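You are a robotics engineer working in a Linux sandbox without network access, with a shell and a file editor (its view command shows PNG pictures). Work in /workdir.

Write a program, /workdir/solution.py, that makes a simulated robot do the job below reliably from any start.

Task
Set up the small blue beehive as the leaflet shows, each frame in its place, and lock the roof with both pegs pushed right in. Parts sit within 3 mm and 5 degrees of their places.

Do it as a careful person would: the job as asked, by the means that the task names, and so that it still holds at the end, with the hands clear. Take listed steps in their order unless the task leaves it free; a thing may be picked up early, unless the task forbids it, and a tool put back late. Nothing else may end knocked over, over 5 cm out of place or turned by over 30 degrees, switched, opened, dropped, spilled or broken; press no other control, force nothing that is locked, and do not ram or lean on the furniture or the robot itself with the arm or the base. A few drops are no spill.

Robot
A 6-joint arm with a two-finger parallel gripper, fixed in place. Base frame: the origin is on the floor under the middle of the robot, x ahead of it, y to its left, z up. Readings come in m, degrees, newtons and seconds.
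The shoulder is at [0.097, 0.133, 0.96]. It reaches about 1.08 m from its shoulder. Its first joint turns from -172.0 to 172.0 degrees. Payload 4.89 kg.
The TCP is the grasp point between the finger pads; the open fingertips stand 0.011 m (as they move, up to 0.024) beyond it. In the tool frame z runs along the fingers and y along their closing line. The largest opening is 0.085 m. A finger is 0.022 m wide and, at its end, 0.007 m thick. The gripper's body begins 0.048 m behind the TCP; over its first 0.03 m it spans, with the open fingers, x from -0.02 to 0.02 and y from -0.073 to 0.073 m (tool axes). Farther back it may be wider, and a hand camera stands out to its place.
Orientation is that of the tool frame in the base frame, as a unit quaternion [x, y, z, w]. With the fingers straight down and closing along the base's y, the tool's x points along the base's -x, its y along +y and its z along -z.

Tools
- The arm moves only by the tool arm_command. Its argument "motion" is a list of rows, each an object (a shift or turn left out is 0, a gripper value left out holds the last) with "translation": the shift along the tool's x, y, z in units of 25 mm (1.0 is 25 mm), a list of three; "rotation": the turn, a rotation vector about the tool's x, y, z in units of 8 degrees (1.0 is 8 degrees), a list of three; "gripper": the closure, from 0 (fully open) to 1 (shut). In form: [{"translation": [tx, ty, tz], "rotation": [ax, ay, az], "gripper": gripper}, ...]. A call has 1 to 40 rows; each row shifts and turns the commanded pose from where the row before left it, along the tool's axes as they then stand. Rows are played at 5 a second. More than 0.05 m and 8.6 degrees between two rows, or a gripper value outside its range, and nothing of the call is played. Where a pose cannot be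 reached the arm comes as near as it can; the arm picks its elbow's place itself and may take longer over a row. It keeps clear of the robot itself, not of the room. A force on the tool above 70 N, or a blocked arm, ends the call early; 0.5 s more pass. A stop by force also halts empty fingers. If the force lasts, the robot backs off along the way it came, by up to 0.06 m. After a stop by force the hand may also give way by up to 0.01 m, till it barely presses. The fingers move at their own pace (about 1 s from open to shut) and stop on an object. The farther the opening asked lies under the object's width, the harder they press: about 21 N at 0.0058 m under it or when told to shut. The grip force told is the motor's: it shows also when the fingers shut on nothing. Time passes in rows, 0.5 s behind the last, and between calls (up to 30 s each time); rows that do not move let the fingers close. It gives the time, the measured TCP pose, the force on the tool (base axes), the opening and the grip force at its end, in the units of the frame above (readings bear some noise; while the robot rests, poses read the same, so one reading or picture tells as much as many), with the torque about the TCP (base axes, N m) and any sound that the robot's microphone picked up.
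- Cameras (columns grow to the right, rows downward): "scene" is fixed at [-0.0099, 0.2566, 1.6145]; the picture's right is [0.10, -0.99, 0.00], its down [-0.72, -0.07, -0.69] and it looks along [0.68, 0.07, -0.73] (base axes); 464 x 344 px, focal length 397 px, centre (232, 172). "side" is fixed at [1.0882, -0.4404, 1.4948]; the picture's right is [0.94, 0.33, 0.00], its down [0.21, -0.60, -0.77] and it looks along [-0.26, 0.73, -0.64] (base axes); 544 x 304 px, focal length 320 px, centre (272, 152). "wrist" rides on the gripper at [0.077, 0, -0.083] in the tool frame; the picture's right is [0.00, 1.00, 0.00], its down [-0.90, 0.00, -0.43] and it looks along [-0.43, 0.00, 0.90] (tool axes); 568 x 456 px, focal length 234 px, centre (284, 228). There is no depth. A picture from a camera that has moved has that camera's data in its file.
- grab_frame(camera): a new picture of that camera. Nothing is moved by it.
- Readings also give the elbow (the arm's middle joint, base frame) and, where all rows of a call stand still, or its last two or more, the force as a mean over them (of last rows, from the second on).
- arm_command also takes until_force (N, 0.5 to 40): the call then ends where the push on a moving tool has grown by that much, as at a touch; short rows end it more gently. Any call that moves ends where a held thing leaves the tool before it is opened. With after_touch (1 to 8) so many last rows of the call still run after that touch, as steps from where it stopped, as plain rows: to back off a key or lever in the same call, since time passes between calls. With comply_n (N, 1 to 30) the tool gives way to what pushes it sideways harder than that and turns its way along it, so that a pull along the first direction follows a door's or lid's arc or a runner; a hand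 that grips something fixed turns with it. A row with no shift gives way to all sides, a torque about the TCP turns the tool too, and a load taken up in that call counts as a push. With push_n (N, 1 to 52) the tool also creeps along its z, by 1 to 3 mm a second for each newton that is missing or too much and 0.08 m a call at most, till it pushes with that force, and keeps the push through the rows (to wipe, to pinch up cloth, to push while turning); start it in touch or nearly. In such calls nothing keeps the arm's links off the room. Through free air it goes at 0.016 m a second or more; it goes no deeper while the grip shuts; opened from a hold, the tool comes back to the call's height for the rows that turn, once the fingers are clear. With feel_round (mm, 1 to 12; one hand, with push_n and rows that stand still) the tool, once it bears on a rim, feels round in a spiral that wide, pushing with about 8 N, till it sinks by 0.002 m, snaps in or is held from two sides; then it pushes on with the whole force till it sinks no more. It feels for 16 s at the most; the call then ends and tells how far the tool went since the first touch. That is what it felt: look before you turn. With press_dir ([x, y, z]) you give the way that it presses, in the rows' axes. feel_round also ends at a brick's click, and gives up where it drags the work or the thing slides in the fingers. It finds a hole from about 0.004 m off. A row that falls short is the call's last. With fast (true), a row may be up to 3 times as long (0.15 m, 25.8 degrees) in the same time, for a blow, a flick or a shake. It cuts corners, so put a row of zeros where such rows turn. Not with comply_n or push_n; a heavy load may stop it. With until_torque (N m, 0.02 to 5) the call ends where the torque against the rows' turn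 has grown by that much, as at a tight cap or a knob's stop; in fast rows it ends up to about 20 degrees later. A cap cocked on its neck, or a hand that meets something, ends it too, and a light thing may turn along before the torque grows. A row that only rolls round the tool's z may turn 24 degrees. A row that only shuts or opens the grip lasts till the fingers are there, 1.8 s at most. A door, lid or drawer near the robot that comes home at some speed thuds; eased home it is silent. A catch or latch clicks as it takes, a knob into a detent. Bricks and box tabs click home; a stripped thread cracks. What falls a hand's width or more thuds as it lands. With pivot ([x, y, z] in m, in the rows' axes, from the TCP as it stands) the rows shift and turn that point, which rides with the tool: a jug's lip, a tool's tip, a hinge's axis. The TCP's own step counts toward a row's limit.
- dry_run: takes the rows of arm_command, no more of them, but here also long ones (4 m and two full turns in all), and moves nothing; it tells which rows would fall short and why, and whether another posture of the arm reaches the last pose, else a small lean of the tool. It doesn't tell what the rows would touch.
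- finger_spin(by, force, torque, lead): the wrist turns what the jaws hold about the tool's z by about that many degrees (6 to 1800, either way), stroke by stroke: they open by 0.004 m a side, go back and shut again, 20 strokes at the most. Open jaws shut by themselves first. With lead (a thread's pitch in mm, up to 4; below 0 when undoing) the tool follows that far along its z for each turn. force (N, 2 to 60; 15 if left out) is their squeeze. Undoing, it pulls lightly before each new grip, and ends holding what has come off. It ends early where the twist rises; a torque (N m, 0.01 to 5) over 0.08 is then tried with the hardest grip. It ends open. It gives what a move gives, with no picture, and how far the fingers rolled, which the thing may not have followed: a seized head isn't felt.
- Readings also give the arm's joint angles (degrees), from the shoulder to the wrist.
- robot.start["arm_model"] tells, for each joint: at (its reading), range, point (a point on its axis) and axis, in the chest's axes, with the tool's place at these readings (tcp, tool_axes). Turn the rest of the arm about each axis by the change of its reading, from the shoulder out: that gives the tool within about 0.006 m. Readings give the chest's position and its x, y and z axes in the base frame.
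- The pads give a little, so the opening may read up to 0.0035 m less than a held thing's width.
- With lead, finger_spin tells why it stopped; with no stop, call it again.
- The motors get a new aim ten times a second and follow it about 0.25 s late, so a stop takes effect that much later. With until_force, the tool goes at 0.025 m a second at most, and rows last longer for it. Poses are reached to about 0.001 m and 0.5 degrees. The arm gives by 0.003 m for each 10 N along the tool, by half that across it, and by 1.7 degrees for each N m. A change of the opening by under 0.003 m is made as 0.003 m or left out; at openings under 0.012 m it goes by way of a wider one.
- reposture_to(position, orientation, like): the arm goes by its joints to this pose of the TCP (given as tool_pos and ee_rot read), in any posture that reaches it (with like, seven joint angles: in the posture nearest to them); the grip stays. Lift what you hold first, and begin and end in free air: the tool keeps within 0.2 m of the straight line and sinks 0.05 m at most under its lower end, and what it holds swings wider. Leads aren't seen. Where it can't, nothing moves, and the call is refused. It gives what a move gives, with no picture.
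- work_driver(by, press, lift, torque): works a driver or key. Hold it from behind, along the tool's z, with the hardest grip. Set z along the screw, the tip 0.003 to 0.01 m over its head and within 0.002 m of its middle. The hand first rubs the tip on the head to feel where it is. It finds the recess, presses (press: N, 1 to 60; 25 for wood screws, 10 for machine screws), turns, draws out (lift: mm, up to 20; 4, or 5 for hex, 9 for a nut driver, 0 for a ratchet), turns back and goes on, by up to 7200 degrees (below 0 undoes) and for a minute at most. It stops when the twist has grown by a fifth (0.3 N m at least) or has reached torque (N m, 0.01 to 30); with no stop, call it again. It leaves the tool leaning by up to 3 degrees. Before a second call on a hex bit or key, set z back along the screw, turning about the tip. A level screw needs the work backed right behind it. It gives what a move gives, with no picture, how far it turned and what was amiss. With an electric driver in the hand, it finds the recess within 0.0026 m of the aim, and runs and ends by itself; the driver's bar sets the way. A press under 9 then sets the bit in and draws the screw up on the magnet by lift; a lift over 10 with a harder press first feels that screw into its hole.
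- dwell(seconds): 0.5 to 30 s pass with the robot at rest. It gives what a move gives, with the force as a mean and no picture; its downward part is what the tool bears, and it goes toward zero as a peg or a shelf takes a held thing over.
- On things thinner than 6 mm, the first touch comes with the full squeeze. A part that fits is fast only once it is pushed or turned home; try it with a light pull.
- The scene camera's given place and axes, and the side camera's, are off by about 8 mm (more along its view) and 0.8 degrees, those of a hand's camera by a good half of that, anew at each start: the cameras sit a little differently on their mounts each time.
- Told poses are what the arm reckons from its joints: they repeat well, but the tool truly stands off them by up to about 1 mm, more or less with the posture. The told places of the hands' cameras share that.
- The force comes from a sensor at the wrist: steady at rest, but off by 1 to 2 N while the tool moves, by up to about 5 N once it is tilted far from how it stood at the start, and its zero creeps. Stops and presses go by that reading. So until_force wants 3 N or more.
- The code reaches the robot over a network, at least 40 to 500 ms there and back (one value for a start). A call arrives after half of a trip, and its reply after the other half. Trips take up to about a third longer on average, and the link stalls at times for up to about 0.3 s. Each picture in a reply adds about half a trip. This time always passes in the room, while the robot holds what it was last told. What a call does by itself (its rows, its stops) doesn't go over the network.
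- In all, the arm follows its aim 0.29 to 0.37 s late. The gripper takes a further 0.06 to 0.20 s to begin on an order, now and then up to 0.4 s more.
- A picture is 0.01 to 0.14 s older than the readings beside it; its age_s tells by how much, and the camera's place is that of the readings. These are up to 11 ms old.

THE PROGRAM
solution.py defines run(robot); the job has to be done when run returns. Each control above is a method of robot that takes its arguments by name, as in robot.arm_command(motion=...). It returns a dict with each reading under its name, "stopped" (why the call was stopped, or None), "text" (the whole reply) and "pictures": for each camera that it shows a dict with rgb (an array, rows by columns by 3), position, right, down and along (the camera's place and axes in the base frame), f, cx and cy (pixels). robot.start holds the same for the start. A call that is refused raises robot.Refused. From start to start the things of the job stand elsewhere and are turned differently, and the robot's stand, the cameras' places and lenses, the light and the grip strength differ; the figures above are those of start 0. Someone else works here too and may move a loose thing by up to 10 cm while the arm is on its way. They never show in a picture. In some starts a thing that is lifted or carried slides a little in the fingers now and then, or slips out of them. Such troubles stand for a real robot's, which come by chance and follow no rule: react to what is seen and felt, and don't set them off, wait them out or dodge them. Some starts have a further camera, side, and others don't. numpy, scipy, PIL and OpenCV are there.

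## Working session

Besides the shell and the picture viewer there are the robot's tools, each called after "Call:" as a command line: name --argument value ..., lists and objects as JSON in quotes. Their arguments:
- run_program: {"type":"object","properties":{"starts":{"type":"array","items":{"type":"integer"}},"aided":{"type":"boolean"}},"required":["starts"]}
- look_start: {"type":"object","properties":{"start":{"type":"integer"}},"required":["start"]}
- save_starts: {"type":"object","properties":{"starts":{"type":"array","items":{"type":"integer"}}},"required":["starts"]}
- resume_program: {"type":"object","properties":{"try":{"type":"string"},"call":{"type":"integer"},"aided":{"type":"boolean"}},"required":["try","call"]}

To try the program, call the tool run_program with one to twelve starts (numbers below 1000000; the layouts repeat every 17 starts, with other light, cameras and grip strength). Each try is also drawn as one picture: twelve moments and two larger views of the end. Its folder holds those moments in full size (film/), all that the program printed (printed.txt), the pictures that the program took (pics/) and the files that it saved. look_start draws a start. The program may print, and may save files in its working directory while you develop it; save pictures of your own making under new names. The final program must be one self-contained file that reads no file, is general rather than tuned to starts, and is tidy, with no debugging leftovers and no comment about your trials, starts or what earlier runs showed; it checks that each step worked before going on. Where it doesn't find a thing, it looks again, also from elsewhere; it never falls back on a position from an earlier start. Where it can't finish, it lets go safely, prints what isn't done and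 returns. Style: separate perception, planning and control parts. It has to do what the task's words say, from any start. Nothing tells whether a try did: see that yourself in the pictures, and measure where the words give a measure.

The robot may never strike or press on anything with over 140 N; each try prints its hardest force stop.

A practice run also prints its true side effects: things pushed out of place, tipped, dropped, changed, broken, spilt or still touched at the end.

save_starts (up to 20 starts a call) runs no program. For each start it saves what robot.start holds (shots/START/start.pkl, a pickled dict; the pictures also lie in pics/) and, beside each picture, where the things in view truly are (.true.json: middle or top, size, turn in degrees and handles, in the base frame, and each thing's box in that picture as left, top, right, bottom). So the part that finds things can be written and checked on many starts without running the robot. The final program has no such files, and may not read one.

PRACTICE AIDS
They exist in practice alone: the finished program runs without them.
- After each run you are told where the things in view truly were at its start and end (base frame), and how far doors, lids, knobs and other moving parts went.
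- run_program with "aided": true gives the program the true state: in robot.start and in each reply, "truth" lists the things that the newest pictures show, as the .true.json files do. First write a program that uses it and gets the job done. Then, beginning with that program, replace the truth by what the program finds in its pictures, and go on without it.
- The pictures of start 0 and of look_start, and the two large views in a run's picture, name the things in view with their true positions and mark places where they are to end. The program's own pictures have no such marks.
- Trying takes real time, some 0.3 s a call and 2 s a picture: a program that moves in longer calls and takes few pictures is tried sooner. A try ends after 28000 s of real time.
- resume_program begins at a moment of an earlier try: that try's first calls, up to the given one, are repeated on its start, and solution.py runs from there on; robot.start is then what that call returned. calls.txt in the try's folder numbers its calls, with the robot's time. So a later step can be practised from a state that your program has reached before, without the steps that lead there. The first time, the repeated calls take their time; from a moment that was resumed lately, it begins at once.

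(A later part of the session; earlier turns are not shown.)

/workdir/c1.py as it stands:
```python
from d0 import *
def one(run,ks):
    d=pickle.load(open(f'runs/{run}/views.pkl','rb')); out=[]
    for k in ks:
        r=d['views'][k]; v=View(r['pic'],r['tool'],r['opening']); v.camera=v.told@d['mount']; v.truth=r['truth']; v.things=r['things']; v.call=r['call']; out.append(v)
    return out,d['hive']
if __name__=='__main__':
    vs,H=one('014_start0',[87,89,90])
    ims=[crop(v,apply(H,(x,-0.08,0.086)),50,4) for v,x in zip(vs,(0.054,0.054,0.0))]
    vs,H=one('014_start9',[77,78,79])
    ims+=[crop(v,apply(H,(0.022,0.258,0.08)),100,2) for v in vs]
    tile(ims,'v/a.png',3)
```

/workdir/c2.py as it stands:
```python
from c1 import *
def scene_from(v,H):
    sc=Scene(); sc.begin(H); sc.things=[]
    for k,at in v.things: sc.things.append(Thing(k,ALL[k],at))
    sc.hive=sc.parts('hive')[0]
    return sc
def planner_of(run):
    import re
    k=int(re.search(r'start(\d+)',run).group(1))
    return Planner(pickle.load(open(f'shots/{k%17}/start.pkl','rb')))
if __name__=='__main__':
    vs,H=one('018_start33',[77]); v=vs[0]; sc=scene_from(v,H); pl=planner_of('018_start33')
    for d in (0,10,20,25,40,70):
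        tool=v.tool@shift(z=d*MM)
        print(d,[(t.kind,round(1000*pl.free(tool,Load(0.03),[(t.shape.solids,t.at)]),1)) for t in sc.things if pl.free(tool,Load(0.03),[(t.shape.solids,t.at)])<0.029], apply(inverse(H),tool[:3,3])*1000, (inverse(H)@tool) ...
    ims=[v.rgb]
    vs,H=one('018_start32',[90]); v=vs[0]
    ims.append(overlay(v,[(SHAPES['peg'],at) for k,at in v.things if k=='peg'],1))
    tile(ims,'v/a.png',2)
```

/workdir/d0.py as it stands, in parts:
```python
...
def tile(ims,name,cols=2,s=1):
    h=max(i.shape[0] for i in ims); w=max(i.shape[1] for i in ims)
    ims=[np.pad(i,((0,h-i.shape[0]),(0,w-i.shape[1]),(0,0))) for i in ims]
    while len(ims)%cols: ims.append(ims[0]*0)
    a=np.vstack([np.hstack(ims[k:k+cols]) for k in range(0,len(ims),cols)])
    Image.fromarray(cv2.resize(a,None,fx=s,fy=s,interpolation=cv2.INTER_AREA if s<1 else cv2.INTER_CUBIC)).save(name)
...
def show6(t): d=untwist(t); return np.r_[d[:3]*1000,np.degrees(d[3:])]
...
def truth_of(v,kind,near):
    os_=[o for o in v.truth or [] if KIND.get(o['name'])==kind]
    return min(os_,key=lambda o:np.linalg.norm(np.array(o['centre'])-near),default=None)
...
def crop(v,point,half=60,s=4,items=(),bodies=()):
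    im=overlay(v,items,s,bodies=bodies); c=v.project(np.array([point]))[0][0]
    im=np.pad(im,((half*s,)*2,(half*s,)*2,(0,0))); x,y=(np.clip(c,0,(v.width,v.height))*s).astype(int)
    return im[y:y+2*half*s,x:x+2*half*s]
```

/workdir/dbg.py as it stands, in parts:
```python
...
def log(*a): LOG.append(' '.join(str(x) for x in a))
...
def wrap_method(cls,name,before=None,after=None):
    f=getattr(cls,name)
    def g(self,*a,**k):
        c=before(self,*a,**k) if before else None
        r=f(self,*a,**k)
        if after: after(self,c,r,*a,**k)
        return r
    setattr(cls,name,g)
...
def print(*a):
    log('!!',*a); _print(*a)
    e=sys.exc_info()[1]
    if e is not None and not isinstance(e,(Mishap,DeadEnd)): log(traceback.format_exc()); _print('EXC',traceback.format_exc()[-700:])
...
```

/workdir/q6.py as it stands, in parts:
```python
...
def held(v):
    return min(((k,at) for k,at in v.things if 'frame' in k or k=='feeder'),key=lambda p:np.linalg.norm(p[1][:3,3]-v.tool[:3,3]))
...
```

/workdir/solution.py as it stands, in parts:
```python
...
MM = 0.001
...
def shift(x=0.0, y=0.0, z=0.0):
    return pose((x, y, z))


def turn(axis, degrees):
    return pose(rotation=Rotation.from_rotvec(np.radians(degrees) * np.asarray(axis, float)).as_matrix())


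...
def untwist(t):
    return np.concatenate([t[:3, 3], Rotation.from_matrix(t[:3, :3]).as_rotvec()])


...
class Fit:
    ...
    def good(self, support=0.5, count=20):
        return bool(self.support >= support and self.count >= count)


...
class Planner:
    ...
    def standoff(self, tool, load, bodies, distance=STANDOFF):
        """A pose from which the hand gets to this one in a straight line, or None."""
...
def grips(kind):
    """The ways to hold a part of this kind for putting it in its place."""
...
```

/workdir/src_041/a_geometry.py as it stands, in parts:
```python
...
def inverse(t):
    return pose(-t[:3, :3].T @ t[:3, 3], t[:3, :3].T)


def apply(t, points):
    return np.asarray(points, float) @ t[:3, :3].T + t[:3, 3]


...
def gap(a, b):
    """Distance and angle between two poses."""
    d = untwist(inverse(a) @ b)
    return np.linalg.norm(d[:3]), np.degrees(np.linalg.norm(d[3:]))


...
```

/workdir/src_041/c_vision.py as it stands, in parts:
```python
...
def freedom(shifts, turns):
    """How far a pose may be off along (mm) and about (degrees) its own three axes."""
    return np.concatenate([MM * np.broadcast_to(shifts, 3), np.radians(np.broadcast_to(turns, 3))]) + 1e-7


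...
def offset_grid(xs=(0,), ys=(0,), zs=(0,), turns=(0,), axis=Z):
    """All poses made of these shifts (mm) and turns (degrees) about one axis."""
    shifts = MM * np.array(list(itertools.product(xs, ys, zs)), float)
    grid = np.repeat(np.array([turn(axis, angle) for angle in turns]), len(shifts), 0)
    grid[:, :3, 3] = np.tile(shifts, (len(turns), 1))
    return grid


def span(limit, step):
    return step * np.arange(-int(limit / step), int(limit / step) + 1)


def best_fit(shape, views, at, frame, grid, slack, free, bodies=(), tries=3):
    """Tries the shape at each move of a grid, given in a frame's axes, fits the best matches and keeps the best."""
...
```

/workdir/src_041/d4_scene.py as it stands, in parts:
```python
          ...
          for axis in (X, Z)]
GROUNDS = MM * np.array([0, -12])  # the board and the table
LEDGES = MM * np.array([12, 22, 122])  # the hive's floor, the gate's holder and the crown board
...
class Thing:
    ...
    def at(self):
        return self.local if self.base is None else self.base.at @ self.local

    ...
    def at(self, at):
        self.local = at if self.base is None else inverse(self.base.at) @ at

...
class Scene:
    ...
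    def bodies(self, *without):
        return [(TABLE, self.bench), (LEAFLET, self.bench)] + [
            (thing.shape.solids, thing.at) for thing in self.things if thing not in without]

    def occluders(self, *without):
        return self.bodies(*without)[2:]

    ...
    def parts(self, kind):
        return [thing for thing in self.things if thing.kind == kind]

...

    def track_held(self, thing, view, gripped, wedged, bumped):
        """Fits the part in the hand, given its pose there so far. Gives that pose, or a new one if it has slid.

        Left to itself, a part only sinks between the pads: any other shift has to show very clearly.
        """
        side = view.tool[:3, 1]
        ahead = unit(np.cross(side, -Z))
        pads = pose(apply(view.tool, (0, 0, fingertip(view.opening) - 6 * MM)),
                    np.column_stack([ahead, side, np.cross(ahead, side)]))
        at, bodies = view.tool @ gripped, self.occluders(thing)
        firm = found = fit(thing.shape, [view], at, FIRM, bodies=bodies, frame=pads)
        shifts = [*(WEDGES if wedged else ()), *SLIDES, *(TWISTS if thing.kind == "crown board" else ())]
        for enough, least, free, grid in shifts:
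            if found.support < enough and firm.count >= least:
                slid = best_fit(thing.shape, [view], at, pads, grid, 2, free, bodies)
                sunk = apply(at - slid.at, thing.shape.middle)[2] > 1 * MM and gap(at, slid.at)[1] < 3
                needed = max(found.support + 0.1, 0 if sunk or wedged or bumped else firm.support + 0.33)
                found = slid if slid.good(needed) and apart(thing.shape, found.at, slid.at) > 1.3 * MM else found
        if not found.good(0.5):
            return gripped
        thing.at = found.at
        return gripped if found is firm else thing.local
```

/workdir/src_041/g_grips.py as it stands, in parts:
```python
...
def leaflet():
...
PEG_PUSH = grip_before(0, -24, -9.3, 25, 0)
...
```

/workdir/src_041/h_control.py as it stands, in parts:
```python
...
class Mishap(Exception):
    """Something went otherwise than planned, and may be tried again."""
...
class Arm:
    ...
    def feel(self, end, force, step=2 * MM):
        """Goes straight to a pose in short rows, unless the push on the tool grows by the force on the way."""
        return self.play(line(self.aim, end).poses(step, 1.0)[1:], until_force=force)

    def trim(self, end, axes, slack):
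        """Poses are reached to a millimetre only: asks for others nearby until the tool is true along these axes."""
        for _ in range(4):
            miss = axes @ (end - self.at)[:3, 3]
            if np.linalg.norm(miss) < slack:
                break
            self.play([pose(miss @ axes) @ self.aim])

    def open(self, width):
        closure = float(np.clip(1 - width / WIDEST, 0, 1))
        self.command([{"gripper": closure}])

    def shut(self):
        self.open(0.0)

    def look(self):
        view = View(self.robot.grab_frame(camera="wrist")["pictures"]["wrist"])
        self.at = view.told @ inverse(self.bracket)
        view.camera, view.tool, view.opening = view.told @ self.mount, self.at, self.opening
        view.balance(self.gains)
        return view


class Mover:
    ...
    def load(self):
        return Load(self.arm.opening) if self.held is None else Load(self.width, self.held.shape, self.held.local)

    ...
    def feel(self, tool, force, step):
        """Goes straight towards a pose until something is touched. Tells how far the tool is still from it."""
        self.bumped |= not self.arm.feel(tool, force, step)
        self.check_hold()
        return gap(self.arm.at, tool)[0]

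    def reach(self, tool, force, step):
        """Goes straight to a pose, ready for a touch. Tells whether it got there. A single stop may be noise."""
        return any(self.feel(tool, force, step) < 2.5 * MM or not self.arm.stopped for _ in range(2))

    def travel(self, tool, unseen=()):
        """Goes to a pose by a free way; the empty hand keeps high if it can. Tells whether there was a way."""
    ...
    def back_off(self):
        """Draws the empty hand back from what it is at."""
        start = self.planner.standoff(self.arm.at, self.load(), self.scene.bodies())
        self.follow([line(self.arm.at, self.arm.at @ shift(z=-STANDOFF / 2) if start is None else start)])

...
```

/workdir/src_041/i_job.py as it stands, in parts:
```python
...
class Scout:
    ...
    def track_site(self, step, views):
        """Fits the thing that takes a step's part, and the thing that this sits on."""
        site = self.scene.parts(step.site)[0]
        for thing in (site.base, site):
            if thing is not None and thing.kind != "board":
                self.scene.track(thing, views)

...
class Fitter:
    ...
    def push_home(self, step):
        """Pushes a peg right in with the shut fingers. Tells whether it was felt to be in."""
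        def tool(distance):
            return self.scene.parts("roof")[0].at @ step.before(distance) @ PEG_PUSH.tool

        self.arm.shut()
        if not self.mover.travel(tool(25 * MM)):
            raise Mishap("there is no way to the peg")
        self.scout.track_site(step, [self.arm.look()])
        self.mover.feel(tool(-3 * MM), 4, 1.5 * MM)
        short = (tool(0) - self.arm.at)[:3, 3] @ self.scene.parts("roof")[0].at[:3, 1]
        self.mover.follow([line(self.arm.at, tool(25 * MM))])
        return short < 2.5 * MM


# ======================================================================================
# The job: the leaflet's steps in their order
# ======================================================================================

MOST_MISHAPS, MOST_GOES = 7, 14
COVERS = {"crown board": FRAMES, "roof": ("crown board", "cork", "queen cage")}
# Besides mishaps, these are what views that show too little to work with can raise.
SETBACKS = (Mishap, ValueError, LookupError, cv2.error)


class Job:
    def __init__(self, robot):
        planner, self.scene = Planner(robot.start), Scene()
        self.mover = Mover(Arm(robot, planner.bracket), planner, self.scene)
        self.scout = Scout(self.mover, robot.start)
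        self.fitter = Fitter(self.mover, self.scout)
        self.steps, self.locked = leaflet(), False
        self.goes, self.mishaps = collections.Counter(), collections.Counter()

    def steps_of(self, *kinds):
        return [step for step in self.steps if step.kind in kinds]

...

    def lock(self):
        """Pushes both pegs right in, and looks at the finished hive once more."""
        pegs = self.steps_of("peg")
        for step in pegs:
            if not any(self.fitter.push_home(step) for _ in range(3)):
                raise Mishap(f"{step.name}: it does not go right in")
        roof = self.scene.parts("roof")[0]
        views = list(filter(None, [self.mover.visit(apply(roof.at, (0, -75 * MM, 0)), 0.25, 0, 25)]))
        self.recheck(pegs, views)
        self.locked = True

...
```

```bash
cd /workdir && cat > u23.py <<'E'
from c2 import *
ims=[]
for f in sorted(glob.glob('runs/02[0-4]_*/views.pkl')+glob.glob('runs/039_*/views.pkl')):
    run=f.split('/')[1]
    if 'set up and locked' not in open(f'runs/{run}/log.txt').read(): continue
    d=pickle.load(open(f,'rb')); H=d['hive']; V=d['views']
    if not V[-1]['truth']: continue
    for side in (-1,1):
        seq=[]
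        for v in V[-16:]:
            hv=[o for o in v['truth'] if o['name']=='hive body']; rf=[o for o in v['truth'] if o['name']=='hive roof']
            for o in v['truth']:
                p=1000*apply(inverse(H),o['centre'])
                if o['name']=='roof peg' and abs(p[0]-54*side)<6 and abs(p[1]+76)<8 and rf:
                    r=1000*apply(inverse(H),rf[0]['centre']); e='%d(%.1f,%.1f|r%.1f)'%(o['tilt'],p[0]-54*side,p[1],r[0])
                    if e not in seq: seq.append(e)
                    last=o
        if last['tilt']>=9:
            print(run,side,' '.join(seq))
            if len(ims)<6:
                v=one(run,[len(V)-2])[0][0]; ims.append(crop(v,np.array(last['centre']),30,7))
tile(ims,'v/a.png',3)
E
python u23.py | cut -c1-220; sed -n 1,135p src/g_grips.py
```

```text
021_start51 -1 7(-0.8,-75.8|r-2.0) 14(0.6,-75.8|r-0.6) 17(-0.1,-75.0|r-0.6)
021_start55 -1 8(-1.7,-72.5|r-0.8) 9(-1.7,-72.5|r-0.8)
023_start66 -1 8(0.2,-75.2|r1.5) 9(0.2,-75.2|r1.5)
023_start67 -1 8(0.6,-75.6|r1.1) 8(-0.1,-76.3|r1.1) 10(1.3,-74.9|r1.1) 11(1.3,-74.9|r1.1)
024_start83 -1 9(1.0,-77.3|r2.1) 10(1.0,-75.9|r2.1) 11(1.0,-75.9|r2.1)
024_start84 -1 8(-0.1,-76.0|r0.9) 9(-0.1,-76.0|r0.9)
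024_start94 -1 8(1.6,-76.6|r3.0) 8(1.6,-76.6|r2.3) 9(1.6,-75.2|r2.3)
039_start14 -1 9(0.0,-78.0|r1.4) 10(0.0,-78.0|r1.4) 11(0.0,-78.0|r1.4) 17(1.4,-75.2|r1.4)
# ======================================================================================
# Planning: the leaflet's steps, and grips for them
# ======================================================================================

class Step:
    """A part's place in the thing that takes it, and the stops before it where the hand waits and looks.

    The stops are offsets from the place (mm). From the last one the part goes straight in.
    """

    def __init__(self, name, kind, site, place, *stops):
        self.name, self.kind, self.site, self.place = name, kind, site, place
        self.stops = [pose(MM * np.array(stop)) @ place for stop in stops]
        self.way = -unit(stops[-1])
        self.rest = place @ shift(0, -1 * MM, -1 * MM) @ turn(X, 7) if site == "roof" else place
        self.part = None

    def before(self, distance):
        """The part's pose in its site, this far before its place."""
        return pose(-distance * self.way) @ self.place

    def met_by(self, local):
        """Whether a part with this pose in the site sits in its place. How deep a peg sits is told by touch."""
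        off = apply(local, SHAPES[self.kind].middle) - apply(self.rest, SHAPES[self.kind].middle)
        askew = min(gap(local @ symmetry, self.rest)[1] for symmetry in symmetries(self.kind))
        if self.kind == "peg":
            return np.linalg.norm(off * (1, 0.3, 1)) < 3 * MM and askew < 50
        return np.linalg.norm(off) < 2.5 * MM and askew < 20 and local[:3, 2] @ self.rest[:3, 2] > np.cos(np.radians(4))


def set_down(kind, place):
    """A step that only sets a part down, at this pose over the board."""
    return Step(f"{kind} on the board", kind, "board", place, (0, 0, 25))


def leaflet():
    def place(*millimetres):
        return pose(MM * np.array(millimetres))

    frames = [("honey frame", 1), ("honey frame", 4), ("wax frame", 2), ("wax frame", 3), ("feeder", 5)]
    return [Step("gate in its guides", "gate", "hive", place(0, -72, 12), (0, -20, 40), (0, 0, 36)),
            *(Step(f"{kind} in slot {slot}", kind, "hive", place(36 * (slot - 3), 0, 110), (0, 0, 105), (0, 0, 26))
              for kind, slot in frames),
            Step("crown board on the hive", "crown board", "hive", place(0, 0, 111), (0, 0, 70), (0, 0, 14)),
            Step("cork in the round hole", "cork", "crown board", place(72, 0, 2), (0, 0, 45), (0, 0, 17)),
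            Step("queen cage in the slot", "queen cage", "crown board", place(-18, 0, -29), (0, 0, 75), (0, 0, 47)),
            Step("roof on the hive", "roof", "hive", ROOF_PLACE, (0, 0, 85)),
            Step("left peg in", "peg", "roof", place(-54, -75, 11), (0, -60, 0), (0, -27, 0)),
            Step("right peg in", "peg", "roof", place(54, -75, 11), (0, -60, 0), (0, -27, 0))]


def symmetries(kind):
    """The turns after which a part looks and fits the same."""
    if kind == "cork":
        return [turn(Z, angle) for angle in range(0, 360, 15)]
    if kind == "peg":
        return [turn(Y, angle) for angle in range(0, 360, 90)]
    return [turn(Z, angle) for angle in ((0,) if kind in ("roof", "crown board") else (0, 180))]


def rests(kind):
    """The poses in which a part can be set down on level ground, the handiest first."""
    tipped = {"gate": [turn(X, 90), turn(Y, 90)], "queen cage": [turn(Y, 86)], "cork": [turn(X, 90)],
              **dict.fromkeys(FRAMES, [turn(X, 99), turn(Y, 90), turn(Y, -90)])}
    return [resting(SHAPES[kind], rotation) for rotation in [np.eye(4), *tipped.get(kind, ())]]


class Grip:
    """A way to hold a part: its width there (mm), and the hand's pose at the fingertips in the part's frame."""

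    def __init__(self, width, tips, cost=0.0):
        self.width, self.cost = width * MM, cost
        self.tool = tips @ shift(z=-fingertip(self.width))
        self.square = self

    def swayed(self, angle):
        """This grip with the hand tipped sideways. The part may stay wedged so, or come square between the pads."""
        grip, pads = copy.copy(self), shift(z=fingertip(self.width) - 6 * MM)
        grip.tool = self.tool @ pads @ turn(X, angle) @ inverse(pads)
        grip.width, grip.cost = self.width + abs(angle) / 8 * MM, self.cost + abs(angle) / 2
        return grip


def grip_over(width, x, lowest, heading, lean, cost=0.0):
    """A grip whose pads are centred over a spot on the part's x axis and reach down to a height."""
    tips = turn(Z, heading)[:3, 0] * 5 * np.tan(np.radians(lean)) + (x, 0, lowest + 11 * abs(np.sin(np.radians(lean))))
    return Grip(width, hand_pose(MM * tips, heading, lean), cost + abs(lean) / 20)


def grip_before(width, farthest, lowest, lean, cost):
    """A grip that leans away from a wall behind the part: its pads reach to a limit in y and down to a height."""
    tips = (0, farthest - 11 * np.cos(np.radians(lean)), lowest + 11 * np.sin(np.radians(lean)))
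    return Grip(width, hand_pose(MM * np.array(tips), 90, lean), cost)


@functools.cache
def grips(kind):
    """The ways to hold a part of this kind for putting it in its place."""
    if kind == "gate":
        return [grip_before(48, 3, 32, lean, abs(lean - 20) / 10) for lean in (15, 20, 25)]
    if kind == "crown board":
        return [grip_over(20, 23, 14, heading, lean, 2 * abs(np.cos(np.radians(heading))))
                for heading in range(0, 360, 30) for lean in (0, 10)]
    if kind == "cork":
        return [grip_over(28, 0, 11.5, heading, lean, abs(heading - 90) / 90)
                for heading in (30, 60, 90, 120, 150) for lean in (0, 10)]
    if kind == "queen cage":
        standing = [grip_over(width, 0, 43, heading, lean)
                    for width, heading in ((16, 90), (16, 270), (36, 0), (36, 180)) for lean in (0, 10, 20)]
        return standing + [Grip(36, hand_pose(MM * np.array((-1.5, 0, 46.5)), heading, lean), 3)
                           for heading, lean in ((0, 45), (180, -45))]
    if kind == "roof":
        return [grip_over(16, 0, 102, heading, lean) for heading in (0, 180) for lean in (0, 10, -10, 20, -20)]
    if kind == "peg":
        return [grip_before(16, -3.5, -6.5, lean, abs(lean - 25) / 10) for lean in (20, 25, 30)]
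    return [grip_over(22, 0, -8, 90, lean) for lean in (0, 10)]


STEEP = -0.55
SWAYS = [(0,), (6, -6, 12, -12)]
LONGEST_DRAG, LONGEST_SHOVE, RUN_UP = 70 * MM, 35 * MM, 6 * MM
PEG_PUSH = grip_before(0, -24, -9.3, 25, 0)
PAD = MM * np.array([(x, 0, -z) for x in range(-10, 11, 2) for z in range(1, 30, 2)])


def pinch_boxes(kind):
    """Boxes within a part (mm) whose opposite faces can be pinched, each with the axes across which they can."""
    if kind == "gate":
        return [(((-24, 24), (-4, 4), (0, 52)), (X, Y, Z))]
    if kind == "queen cage":
        return [(((-8, 8), (-18, 18), (40, 54)), (X, Y)), (((-6.5, 6.5), (-15, 15), (0, 40)), (Y,)),
                (((-6.5, 6.5), (-15, 15), (0, 54)), (Z,))]
    if kind == "cork":
        return [(((-14, 14), (-12, 12), (9, 23)), (X,)), (((-10, 10), (-10, 10), (0, 23)), (Z,))]
    if kind == "peg":
```

View /workdir/v/a.png

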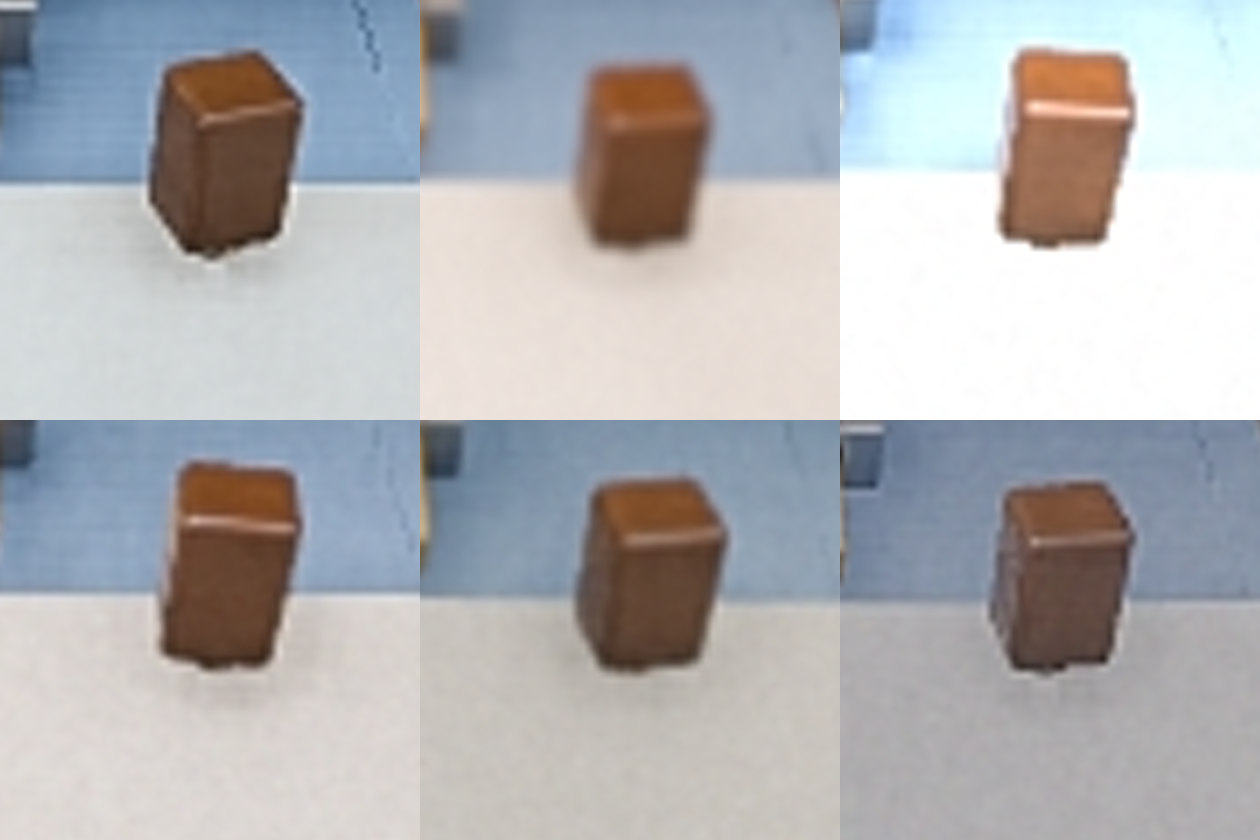

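```bash
cd /workdir && grep -n "^def freedom" -A8 src/c_vision.py; grep -n "^def best_fit" -A16 src/c_vision.py;  grep -n "^def offset_grid" -A8 src/c_vision.py; grep -n "^def fit" -A6 src/c_vision.py; sed -n '/^class Mover/,$p' src/h_control.py; grep -n "def open" -A8 src/h_control.py; grep -n "def standoff" -A10 src/f_clearance.py; cat > u24.py <<'E'
from c2 import *
rows=[]
ROLLING=freedom((1.5,1.5,1),(1,10,2))
for f in sorted(glob.glob('runs/02[0-4]_*/views.pkl')+glob.glob('runs/039_*/views.pkl')):
    run=f.split('/')[1]
    if 'set up and locked' not in open(f'runs/{run}/log.txt').read(): continue
    d=pickle.load(open(f,'rb')); V=d['views']
    if not V[-1]['truth']: continue
    (v,w),H=one(run,[len(V)-2,len(V)-1]); sc=scene_from(w,H); roof=sc.parts('roof')[0]
    for step in leaflet()[-2:]:
        rest=roof.at@step.rest; peg=min(sc.parts('peg'),key=lambda t:gap(t.at,rest)[0]); o=truth_of(v,'peg',peg.middle)
        found=best_fit(peg.shape,[v],rest,rest,offset_grid(span(1.5,1.5),span(1.5,1.5),turns=span(42,3),axis=Y),3,ROLLING,sc.occluders(peg))
        e=show6(inverse(rest)@found.at); rows.append((o['tilt'],round(abs(e[4]),1),round(found.support,2),run))
for t in sorted({r[0] for r in rows}): print(t,[(float(r[1]),float(r[2])) for r in sorted(rows) if r[0]==t])
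E
python u24.py
```

```text
180:def freedom(shifts, turns):
181-    """How far a pose may be off along (mm) and about (degrees) its own three axes."""
182-    return np.concatenate([MM * np.broadcast_to(shifts, 3), np.radians(np.broadcast_to(turns, 3))]) + 1e-7
183-
184-
185-STANDING = freedom((30, 30, 0.4), (0.1, 0.1, 20))
186-
187-
188-class Fit:
290:def best_fit(shape, views, at, frame, grid, slack, free, bodies=(), tries=3):
291-    """Tries the shape at each move of a grid, given in a frame's axes, fits the best matches and keeps the best."""
292-    in_frame = inverse(frame) @ at
293-    offsets = inverse(in_frame) @ grid @ in_frame
294-    scores = edge_scores(shape, views, at, offsets, slack, bodies)
295-    pixel = min(np.linalg.norm(view.eye - apply(at, shape.middle)) / view.focal for view in views)
296-    marks = shape.points[::max(1, len(shape.points) // 12)]
297-    places = np.einsum("kij,nj->kni", offsets[:, :3, :3], marks) + offsets[:, None, :3, 3]
298-    fits = []
299-    while len(fits) < tries and scores.max() >= 0:
300-        best = scores.argmax()
301-        fits.append(fit(shape, views, at @ offsets[best], free, (slack + 2.5, 3, 2, 1.5, 1.5), bodies,
302-                        frame @ grid[best]))
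303-        scores[np.linalg.norm(places - places[best], axis=2).max(1) < (2 * slack + 2) * pixel] = -1
304-    return max(fits, key=lambda found: found.support)
305-
306-
278:def offset_grid(xs=(0,), ys=(0,), zs=(0,), turns=(0,), axis=Z):
279-    """All poses made of these shifts (mm) and turns (degrees) about one axis."""
280-    shifts = MM * np.array(list(itertools.product(xs, ys, zs)), float)
281-    grid = np.repeat(np.array([turn(axis, angle) for angle in turns]), len(shifts), 0)
282-    grid[:, :3, 3] = np.tile(shifts, (len(turns), 1))
283-    return grid
284-
285-
286-def span(limit, step):
225:def fit(shape, views, at, free=STANDING, reaches=(4, 3, 2, 1.5, 1.5), bodies=(), frame=None):
226-    """Moves the shape until its edges lie on those in the views, looking so many pixels far in each round.
227-
228-    `free` tells how far it may move in the axes of `frame` (if not given, a level frame at its middle).
229-    """
230-    frame = pose(apply(at, shape.middle)) if frame is None else frame
231-    in_frame, moved, result = inverse(frame) @ at, np.eye(4), Fit(at)
class Mover:
    """Moves the hand, and the part that it holds, by free ways among the things that are known."""

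    def __init__(self, arm, planner, scene):
        self.arm, self.planner, self.scene = arm, planner, scene
        self.held, self.width, self.bumped = None, 0.0, False

    def load(self):
        return Load(self.arm.opening) if self.held is None else Load(self.width, self.held.shape, self.held.local)

    def holds(self):
        return self.held is not None and self.arm.opening > self.width - 5 * MM

    def check_hold(self):
        if self.held is not None and not self.holds():
            raise Mishap(f"the {self.held.kind} slipped out")

    def follow(self, legs):
        arrived = self.arm.follow(legs, self.held is not None)
        self.check_hold()
        if not arrived:
            raise Mishap("the arm did not get through")

    def feel(self, tool, force, step):
        """Goes straight towards a pose until something is touched. Tells how far the tool is still from it."""
        self.bumped |= not self.arm.feel(tool, force, step)
        self.check_hold()
        return gap(self.arm.at, tool)[0]

    def reach(self, tool, force, step):
        """Goes straight to a pose, ready for a touch. Tells whether it got there. A single stop may be noise."""
        return any(self.feel(tool, force, step) < 2.5 * MM or not self.arm.stopped for _ in range(2))

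    def travel(self, tool, unseen=()):
        """Goes to a pose by a free way; the empty hand keeps high if it can. Tells whether there was a way."""
        route = functools.partial(self.planner.route, self.arm.at, tool, self.load(),
                                  [*self.scene.bodies(self.held), *unseen])
        legs = (self.held is None and route([self.scene.blanket(TALLEST)])) or route()
        if legs:
            self.follow(legs)
        return bool(legs)

    def visit(self, point, distance, heading=0, lean=-15, height=TALLEST, shows=None):
        """A view of a point, taken from above everything of this height; None if there is no place for it."""
        unseen = [self.scene.blanket(height)]
        for tool in self.planner.viewpoints(point, distance, yaw_of(self.scene.bench) + 90 + heading, lean):
            if (self.planner.free(tool, self.load(), self.scene.bodies(self.held) + unseen) > 15 * MM
                    and (shows is None or shows((tool @ self.planner.bracket)[:3, 3])) and self.travel(tool, unseen)):
                return self.arm.look()
        return None

    def back_off(self):
        """Draws the empty hand back from what it is at."""
        start = self.planner.standoff(self.arm.at, self.load(), self.scene.bodies())
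        self.follow([line(self.arm.at, self.arm.at @ shift(z=-STANDOFF / 2) if start is None else start)])

    def release(self):
        """Opens the fingers a little. Gives the part that they held."""
        part, self.held = self.held, None
        part.attach(None)
        self.arm.open(self.width + 4 * MM)
        return part
82:    def open(self, width):
83-        closure = float(np.clip(1 - width / WIDEST, 0, 1))
84-        self.command([{"gripper": closure}])
85-
86-    def shut(self):
87-        self.open(0.0)
88-
89-    def look(self):
90-        view = View(self.robot.grab_frame(camera="wrist")["pictures"]["wrist"])
94:    def standoff(self, tool, load, bodies, distance=STANDOFF):
95-        """A pose from which the hand gets to this one in a straight line, or None."""
96-        margin = min(3 * MM, self.free(tool, load, bodies) - 0.7 * MM)
97-        back = -tool[:3, 2]
98-        inward = -unit((tool[:3, 3] - self.arm.foot) * (1, 1, 0))
99-        slide = tool[:3, 0] * (inward @ tool[:3, 0])
100-        for way, share in itertools.product((back, Z, unit(back + 0.4 * slide)), (1.0, 0.6)):
101-            start = pose(share * distance * way) @ tool
102-            if self.passes(line(tool, start), load, bodies, margin, 7 * MM):
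103-                return start
104-        return None
7 [(1.2, 0.73), (1.5, 0.94), (1.7, 0.91), (1.8, 0.84), (1.8, 0.91), (1.8, 0.91), (1.8, 0.92), (2.1, 0.83), (2.2, 0.81), (2.2, 0.88), (2.3, 0.82), (2.3, 0.93), (2.5, 0.83), (2.5, 0.84), (2.7, 0.85), (2.8, 0.85), (2.8, 0.85), (2.8, 0.93), (3.0, 0.82), (3.0, 0.85), (3.0, 0.9), (3.1, 0.72), (3.1, 0.91), (3.2, 0.83), (3.2, 0.84), (3.3, 0.8), (3.3, 0.86), (3.4, 0.86), (3.4, 0.93), (3.4, 0.93), (3.6, 0.75), (3.6, 0.9), (3.7, 0.93), (3.8, 0.78), (3.9, 0.8), (4.2, 0.79), (4.5, 0.9), (4.5, 0.9), (4.7, 0.81), (4.8, 0.92), (5.0, 0.85), (5.3, 0.94), (5.5, 0.86), (5.8, 0.8), (5.8, 0.85), (5.8, 0.92), (6.5, 0.87), (7.2, 0.85), (7.3, 0.92), (8.7, 0.85), (9.5, 0.88), (9.5, 0.93), (10.4, 0.84)]
8 [(0.4, 0.93), (0.5, 0.79), (0.6, 0.83), (2.5, 0.82), (2.5, 0.88), (2.7, 0.86), (3.5, 0.83), (3.7, 0.9), (3.9, 0.85), (3.9, 0.89), (4.0, 0.85), (4.2, 0.85), (4.2, 0.95), (6.6, 0.81), (7.0, 0.9), (7.6, 0.99), (8.2, 0.95), (8.5, 0.93), (10.8, 0.9)]
9 [(1.0, 0.89), (1.2, 0.72), (8.0, 0.81), (8.8, 0.98)]
11 [(1.7, 0.8), (9.0, 1.0)]
17 [(8.5, 0.9), (15.2, 0.99)]
```

```bash
cd /workdir && cat > u24.py <<'E'
from c2 import *
rows=[]; ims=[]
ROLLING=freedom((1.5,1.5,1),(1,10,2))
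for f in sorted(glob.glob('runs/02[0-4]_*/views.pkl')+glob.glob('runs/039_*/views.pkl')):
    run=f.split('/')[1]
    if 'set up and locked' not in open(f'runs/{run}/log.txt').read(): continue
    d=pickle.load(open(f,'rb')); V=d['views']
    if not V[-1]['truth']: continue
    vs,H=one(run,range(len(V)-4,len(V)-1))
    for k,step in enumerate(leaflet()[-2:]):
        v=vs[k]; sc=scene_from(vs[k+1],H); roof=sc.parts('roof')[0]
        rest=roof.at@step.rest; peg=min(sc.parts('peg'),key=lambda t:gap(t.at,rest)[0]); o=truth_of(v,'peg',peg.middle)
        if gap(v.tool,rest@PEG_PUSH.tool)[0]>0.035: continue
        found=best_fit(peg.shape,[v],rest,rest,offset_grid(span(1.5,1.5),span(1.5,1.5),turns=span(42,3),axis=Y),3,ROLLING,sc.occluders(peg))
        e=show6(inverse(rest)@found.at); rows.append((o['tilt'],round(e[4],1),round(found.support,2),run))
        if o['tilt']>9 or len(ims)<3: ims.append(crop(v,peg.middle,45,5,[(peg.shape,found.at)],sc.occluders(peg)))
for t in sorted({r[0] for r in rows}): print(t,' '.join('%.1f(%.2f)'%r[1:3] for r in sorted(rows) if r[0]==t))
tile(ims[:6],'v/a.png',3)
E
python u24.py
```

```text
7 -42.0(0.00) -42.0(0.00) -42.0(0.00) -42.0(0.00) -42.0(0.00) -42.0(0.00) -42.0(0.00) -42.0(0.00) -42.0(0.00) -42.0(0.00) -42.0(0.00) -42.0(0.00) -42.0(0.00) -42.0(0.00) -42.0(0.00) -42.0(0.00) -42.0(0.00) -42.0(0.00) -42.0(0.00) -42.0(0.00) -42.0(0.00) -42.0(0.00) -42.0(0.00) -42.0(0.00) -42.0(0.00) -42.0(0.00) -42.0(0.00) -42.0(0.00) -42.0(0.00) -42.0(0.00) -42.0(0.00) -42.0(0.00) -42.0(0.00) -42.0(0.00) -42.0(0.00) -42.0(0.00) -42.0(0.00) -42.0(0.00) -42.0(0.00) -42.0(0.00) -42.0(0.00) -42.0(0.00) -42.0(0.00) -42.0(0.00) -42.0(0.00) -42.0(0.00) -42.0(0.00) -42.0(0.00) -42.0(0.00) -42.0(0.00) -42.0(0.00) -42.0(0.00) -42.0(0.00) -42.0(0.00) -42.0(0.00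) -42.0(0.00) -42.0(0.00) -42.0(0.00)
8 -42.0(0.00) -42.0(0.00) -42.0(0.00) -42.0(0.00) -42.0(0.00) -42.0(0.00) -42.0(0.00) -42.0(0.00) -42.0(0.00) -42.0(0.00) -42.0(0.00) -42.0(0.00) -42.0(0.00) -42.0(0.00) -42.0(0.00) -42.0(0.00) -42.0(0.00)
9 -42.0(0.00) -42.0(0.00)
10 -42.0(0.00)
11 -42.0(0.00)
14 -42.0(0.00)
```

View /workdir/v/a.png

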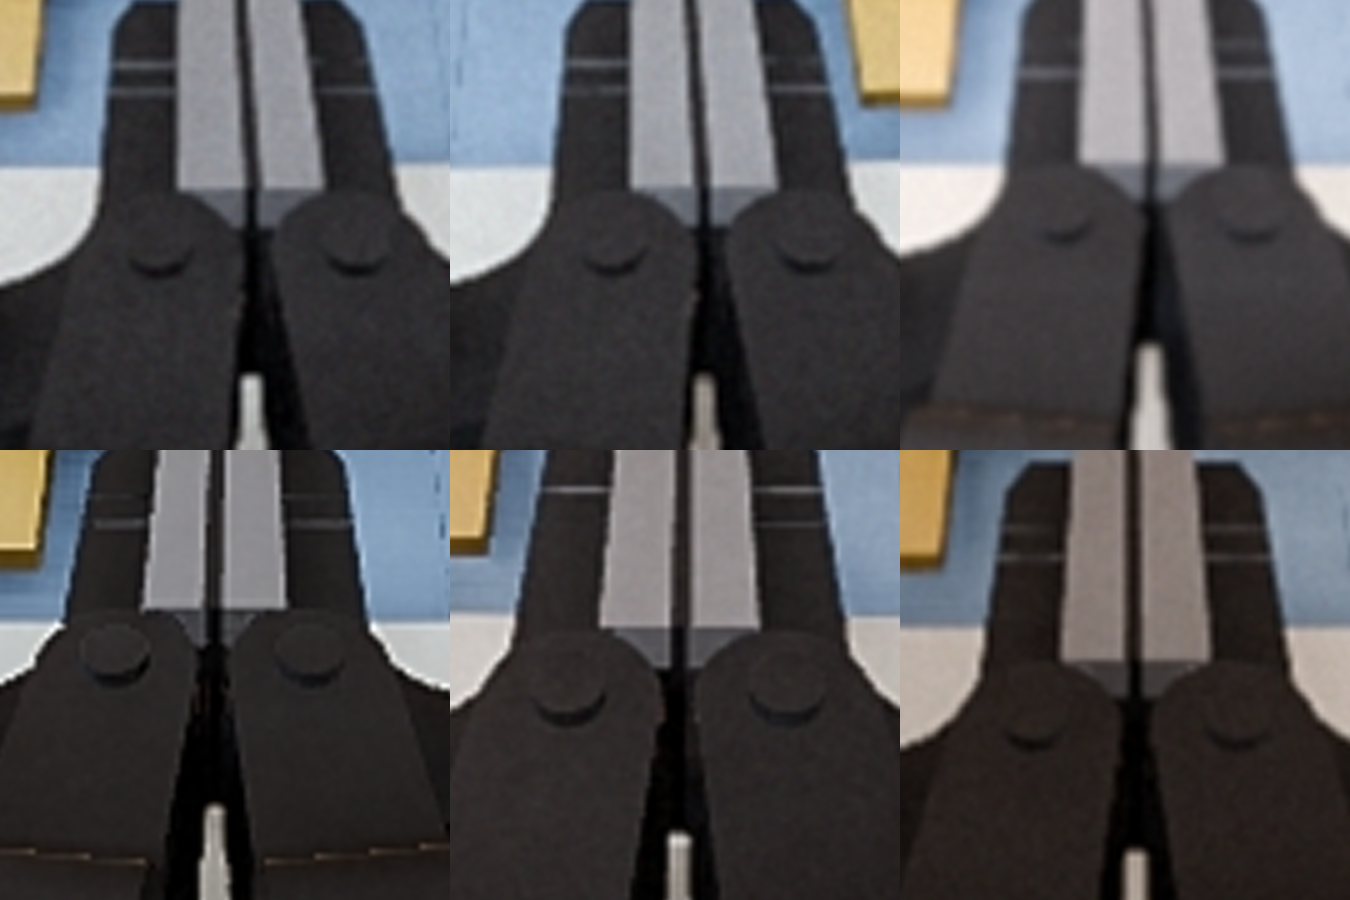

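```bash
cd /workdir && cat > u24.py <<'E'
from c2 import *
import re
rows=[]; ims=[]
ROLLING=freedom((1.5,1.5,1),(1,10,2))
for f in sorted(glob.glob('runs/02[0-4]_*/views.pkl')+glob.glob('runs/039_*/views.pkl')):
    run=f.split('/')[1]; T=open(f'runs/{run}/log.txt').read()
    if 'set up and locked' not in T: continue
    ks=[int(k) for k in re.findall(r'track_placed peg v\[(\d+)\] True',T)][-2:]
    for k in ks:
        (v,w),H=one(run,[k,k+1]); sc=scene_from(w,H); roof=sc.parts('roof')[0]
        if not v.truth: continue
        step=min(leaflet()[-2:],key=lambda s:gap(roof.at@s.rest,v.tool)[0])
        rest=roof.at@step.rest; peg=min(sc.parts('peg'),key=lambda t:gap(t.at,rest)[0]); o=truth_of(v,'peg',peg.middle)
        found=best_fit(peg.shape,[v],rest,rest,offset_grid(span(1.5,1.5),span(1.5,1.5),turns=span(42,3),axis=Y),3,ROLLING,sc.occluders(peg))
        e=show6(inverse(rest)@found.at); rows.append((o['tilt'],round(e[4],1),round(found.support,2),run))
        if o['tilt']>8 or len(ims)<3: ims.append(crop(v,peg.middle,45,5,[(peg.shape,found.at)],sc.occluders(peg)))
for t in sorted({r[0] for r in rows}): print(t,' '.join('%.1f(%.2f)'%r[1:3] for r in sorted(rows) if r[0]==t))
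tile(ims[:6],'v/a.png',3)
E
python u24.py; grep -n "def viewpoints" -A14 src/f_clearance.py; grep -n "^TALLEST\|^STANDOFF\|TALLEST.*=" src/*.py | head -3
```

```text
7 -8.7(0.85) -3.2(0.96) -2.7(0.96) -2.4(1.00) -2.3(1.00) -2.2(0.96) -2.2(0.97) -2.0(0.97) -2.0(0.97) -1.8(0.95) -1.8(0.97) -1.8(0.99) -1.7(0.99) -1.7(1.00) -1.7(1.00) -1.6(0.97) -1.6(1.00) -1.4(0.99) -1.4(0.99) -1.2(0.96) -1.2(0.97) -1.1(0.99) -1.1(1.00) -1.0(0.95) -1.0(0.96) -0.9(0.99) -0.9(0.99) -0.7(0.95) -0.7(0.99) -0.6(1.00) -0.3(0.93) -0.3(1.00) -0.2(1.00) -0.1(1.00) 0.0(1.00) -0.0(1.00) 0.1(0.99) 0.2(1.00) 0.3(0.93) 0.3(1.00) 0.3(1.00) 0.3(1.00) 0.5(1.00) 0.6(1.00) 0.7(1.00) 0.8(1.00) 0.8(1.00) 0.9(1.00) 1.0(1.00) 1.1(0.95) 1.1(0.95) 1.3(0.96) 1.5(0.96) 1.5(0.97) 1.6(0.92) 1.8(0.97) 1.8(0.97) 1.8(1.00) 2.0(1.00) 2.4(1.00) 2.4(1.00) 4.2(0.79)
8 -8.5(0.93) -7.0(0.90) -3.8(0.97) -2.0(0.99) -1.8(1.00) -1.7(1.00) -1.4(1.00) -0.3(0.97) 0.4(1.00) 1.5(1.00) 1.6(1.00) 2.1(0.96) 2.4(1.00) 2.6(0.99) 3.5(0.96)
9 -4.3(0.92) -0.3(0.97)
17 15.2(0.99)
165:    def viewpoints(self, point, distance, heading, lean):
166-        """Reachable tool poses whose camera has the point well in view, those nearest to the wish first."""
167-        choices = sorted(itertools.product(range(-180, 180, 15), (-20, -10, 0, 10, 20, 30, 40, 50)),
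168-                         key=lambda choice: abs(choice[0]) / 45 + abs(choice[1]) / 15)
169-        sight = self.bracket[:3, :3] @ unit((0, -0.12, 1))
170-        for more_heading, more_lean in choices:
171-            if -30 <= lean + more_lean <= 45:
172-                tool = hand_pose(point, heading + more_heading, lean + more_lean)
173-                tool = tool @ pose(-self.bracket[:3, 3] - distance * sight)
174-                if self.links(tool) is not None:
175-                    yield tool
src/f_clearance.py:8:STANDOFF = 0.07
src/h_control.py:8:TALLEST = 125 * MM
src/h_control.py:139:    def visit(self, point, distance, heading=0, lean=-15, height=TALLEST, shows=None):
```

View /workdir/v/a.png

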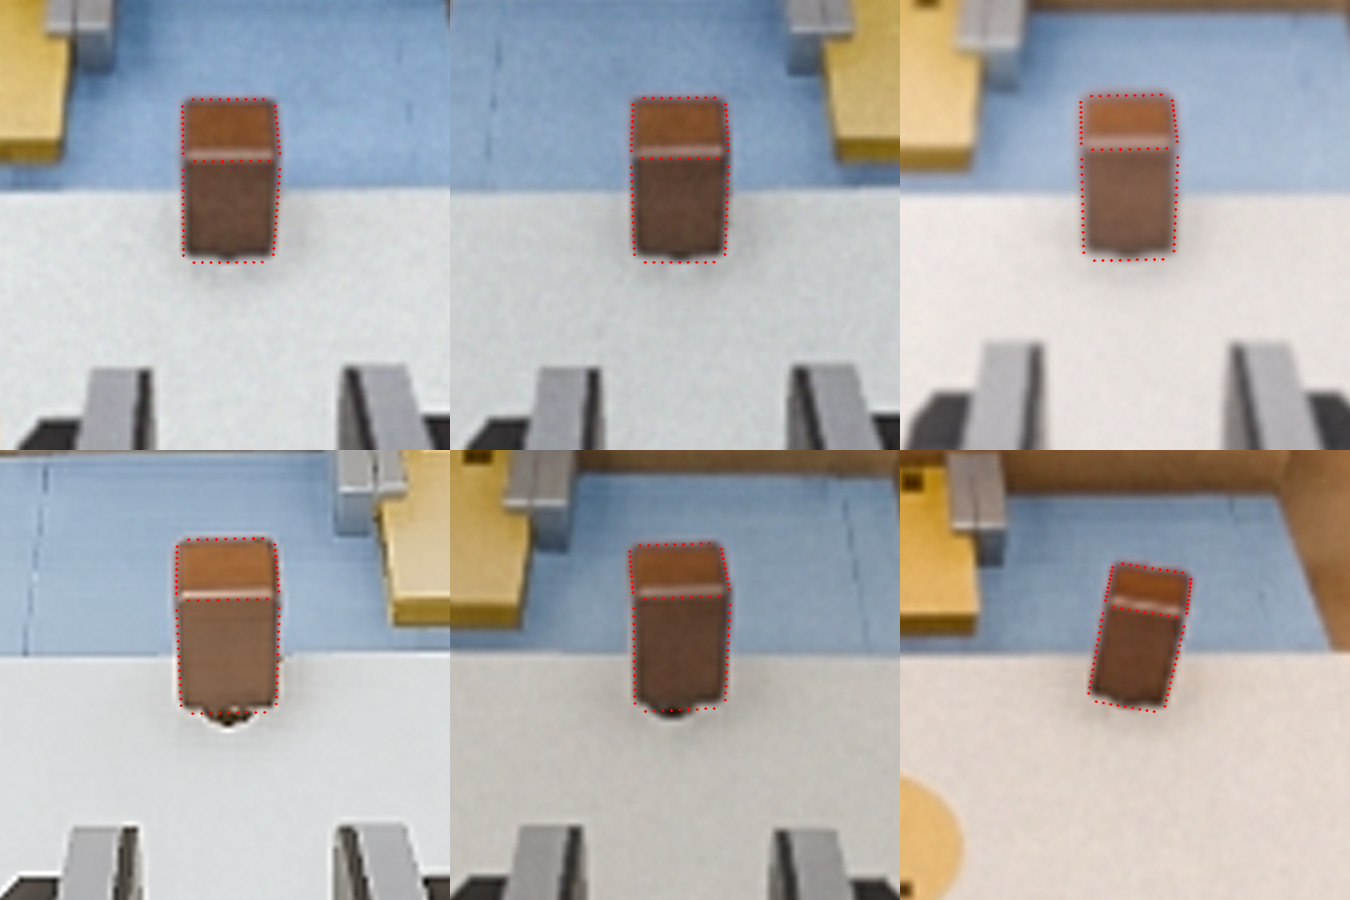

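```bash
cd /workdir && python - <<'E'
p='src/d4_scene.py'; s=open(p).read()
s=s.replace('''GROUNDS = MM''','''ROLLING = offset_grid(span(1.5, 1.5), span(1.5, 1.5), turns=span(42, 3), axis=Y), 3, freedom((1.5, 1.5, 1), (1, 10, 2))
GROUNDS = MM''',1)
s=s.replace('''    def track_held(self''','''    def peg_offset(self, step, view):
        """How far a seated peg's head is off to the side, and how far it has rolled round its pin."""
        peg, rest = step.part, self.parts("roof")[0].at @ step.rest
        found = best_fit(peg.shape, [view], rest, rest, *ROLLING, self.occluders(peg))
        local = inverse(rest) @ (found.at if found.good(0.7, 20) else rest)
        return apply(local, (0, -12 * MM, 0))[0], np.degrees(untwist(local)[4])

    def track_held(self''',1)
open(p,'w').write(s)
p='src/i_job.py'; s=open(p).read()
s=s.replace('''        return short < 2.5 * MM

''','''        return short < 2.5 * MM

    def square_up(self, step):
        """Looks straight at a seated peg, and pinches its head square if it has rolled round. Tells whether it did."""
        roof, grip = self.scene.parts("roof")[0], grips("peg")[1]
        self.arm.open(grip.width + 12 * MM)
        before = self.planner.standoff(roof.at @ step.place @ grip.tool, self.mover.load(),
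                                       self.scene.bodies(step.part))
        if before is None or not self.mover.travel(before):
            return False
        view = self.arm.look()
        self.scout.track_site(step, [view])
        aside, roll = self.scene.peg_offset(step, view)
        if abs(roll) < 4:
            return False
        aim = roof.at @ step.place @ shift(aside, -1 * MM, -1.5 * MM) @ grip.tool
        if self.mover.reach(aim, 5, 4 * MM):
            self.arm.trim(aim, roof.at[:3, :1].T, 0.4 * MM)
            self.arm.shut()
            self.arm.open(grip.width + 4 * MM)
        self.mover.back_off()
        return True

''',1)
s=s.replace('''    def lock(self):
        """Pushes both pegs right in, and looks at the finished hive once more."""
        pegs = self.steps_of("peg")
        for step in pegs:
            if not any(self.fitter.push_home(step) for _ in range(3)):
                raise Mishap(f"{step.name}: it does not go right in")
        roof''','''    def push_in(self, pegs):
        for step in pegs:
            if not any(self.fitter.push_home(step) for _ in range(3)):
                raise Mishap(f"{step.name}: it does not go right in")

    def lock(self):
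        """Pushes both pegs right in, with their heads square, and looks at the finished hive once more."""
        pegs = self.steps_of("peg")
        self.push_in(pegs)
        for _ in range(2):
            pinched = [step for step in pegs if self.fitter.square_up(step)]
            if not pinched:
                break
            self.push_in(pinched)
        roof''',1)
open(p,'w').write(s)
E
cat > roll0.py <<'E'
_leaflet=leaflet
def leaflet(): return [s for s in _leaflet() if s.kind in ('crown board','roof','peg')]
_rng=np.random.default_rng()
def _roll(self,step):
    if step.kind=='peg' and step.site=='roof' and _rng.random()<0.7:
        a=_rng.choice([-16,-9,9,16]); at=self.mover.held.at; log('   ROLL',a)
        self.arm.feel(at@turn(Y,a)@inverse(at)@self.arm.aim,15,2*MM)
wrap_method(Fitter,'let_go',before=_roll)
wrap_method(Scene,'peg_offset',after=lambda self,c,r,step,v: log('   PEG',step.name,'aside %.1f roll %.1f'%(r[0]*1000,r[1]),[(o['tilt'],round(1000*apply(inverse(self.bench),o['centre'])[1],1)) for o in sorted(VIEWS[-1]['truth'],key=lambda o:o['centre'][0]) if o['name']=='roof peg']))
E
sed -n '/def trim/,/def open/p' src/h_control.py; awk 'length>120' src/*.py; python build.py d "$(cat roll0.py)"; tail -12 solution.py | cut -c1-100
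```

```text
    def trim(self, end, axes, slack):
        """Poses are reached to a millimetre only: asks for others nearby until the tool is true along these axes."""
        for _ in range(4):
            miss = axes @ (end - self.at)[:3, 3]
            if np.linalg.norm(miss) < slack:
                break
            self.play([pose(miss @ axes) @ self.aim])

    def open(self, width):
wrap_method(Handling,'plan_nudge',after=lambda self,c,r,part,step: log('   plan_nudge',r and (self.s
wrap_method(Handling,'plan_shove',after=lambda self,c,r,part: log('   plan_shove',r and (self.scene.

_leaflet=leaflet
def leaflet(): return [s for s in _leaflet() if s.kind in ('crown board','roof','peg')]
_rng=np.random.default_rng()
def _roll(self,step):
    if step.kind=='peg' and step.site=='roof' and _rng.random()<0.7:
        a=_rng.choice([-16,-9,9,16]); at=self.mover.held.at; log('   ROLL',a)
        self.arm.feel(at@turn(Y,a)@inverse(at)@self.arm.aim,15,2*MM)
wrap_method(Fitter,'let_go',before=_roll)
wrap_method(Scene,'peg_offset',after=lambda self,c,r,step,v: log('   PEG',step.name,'aside %.1f roll
```

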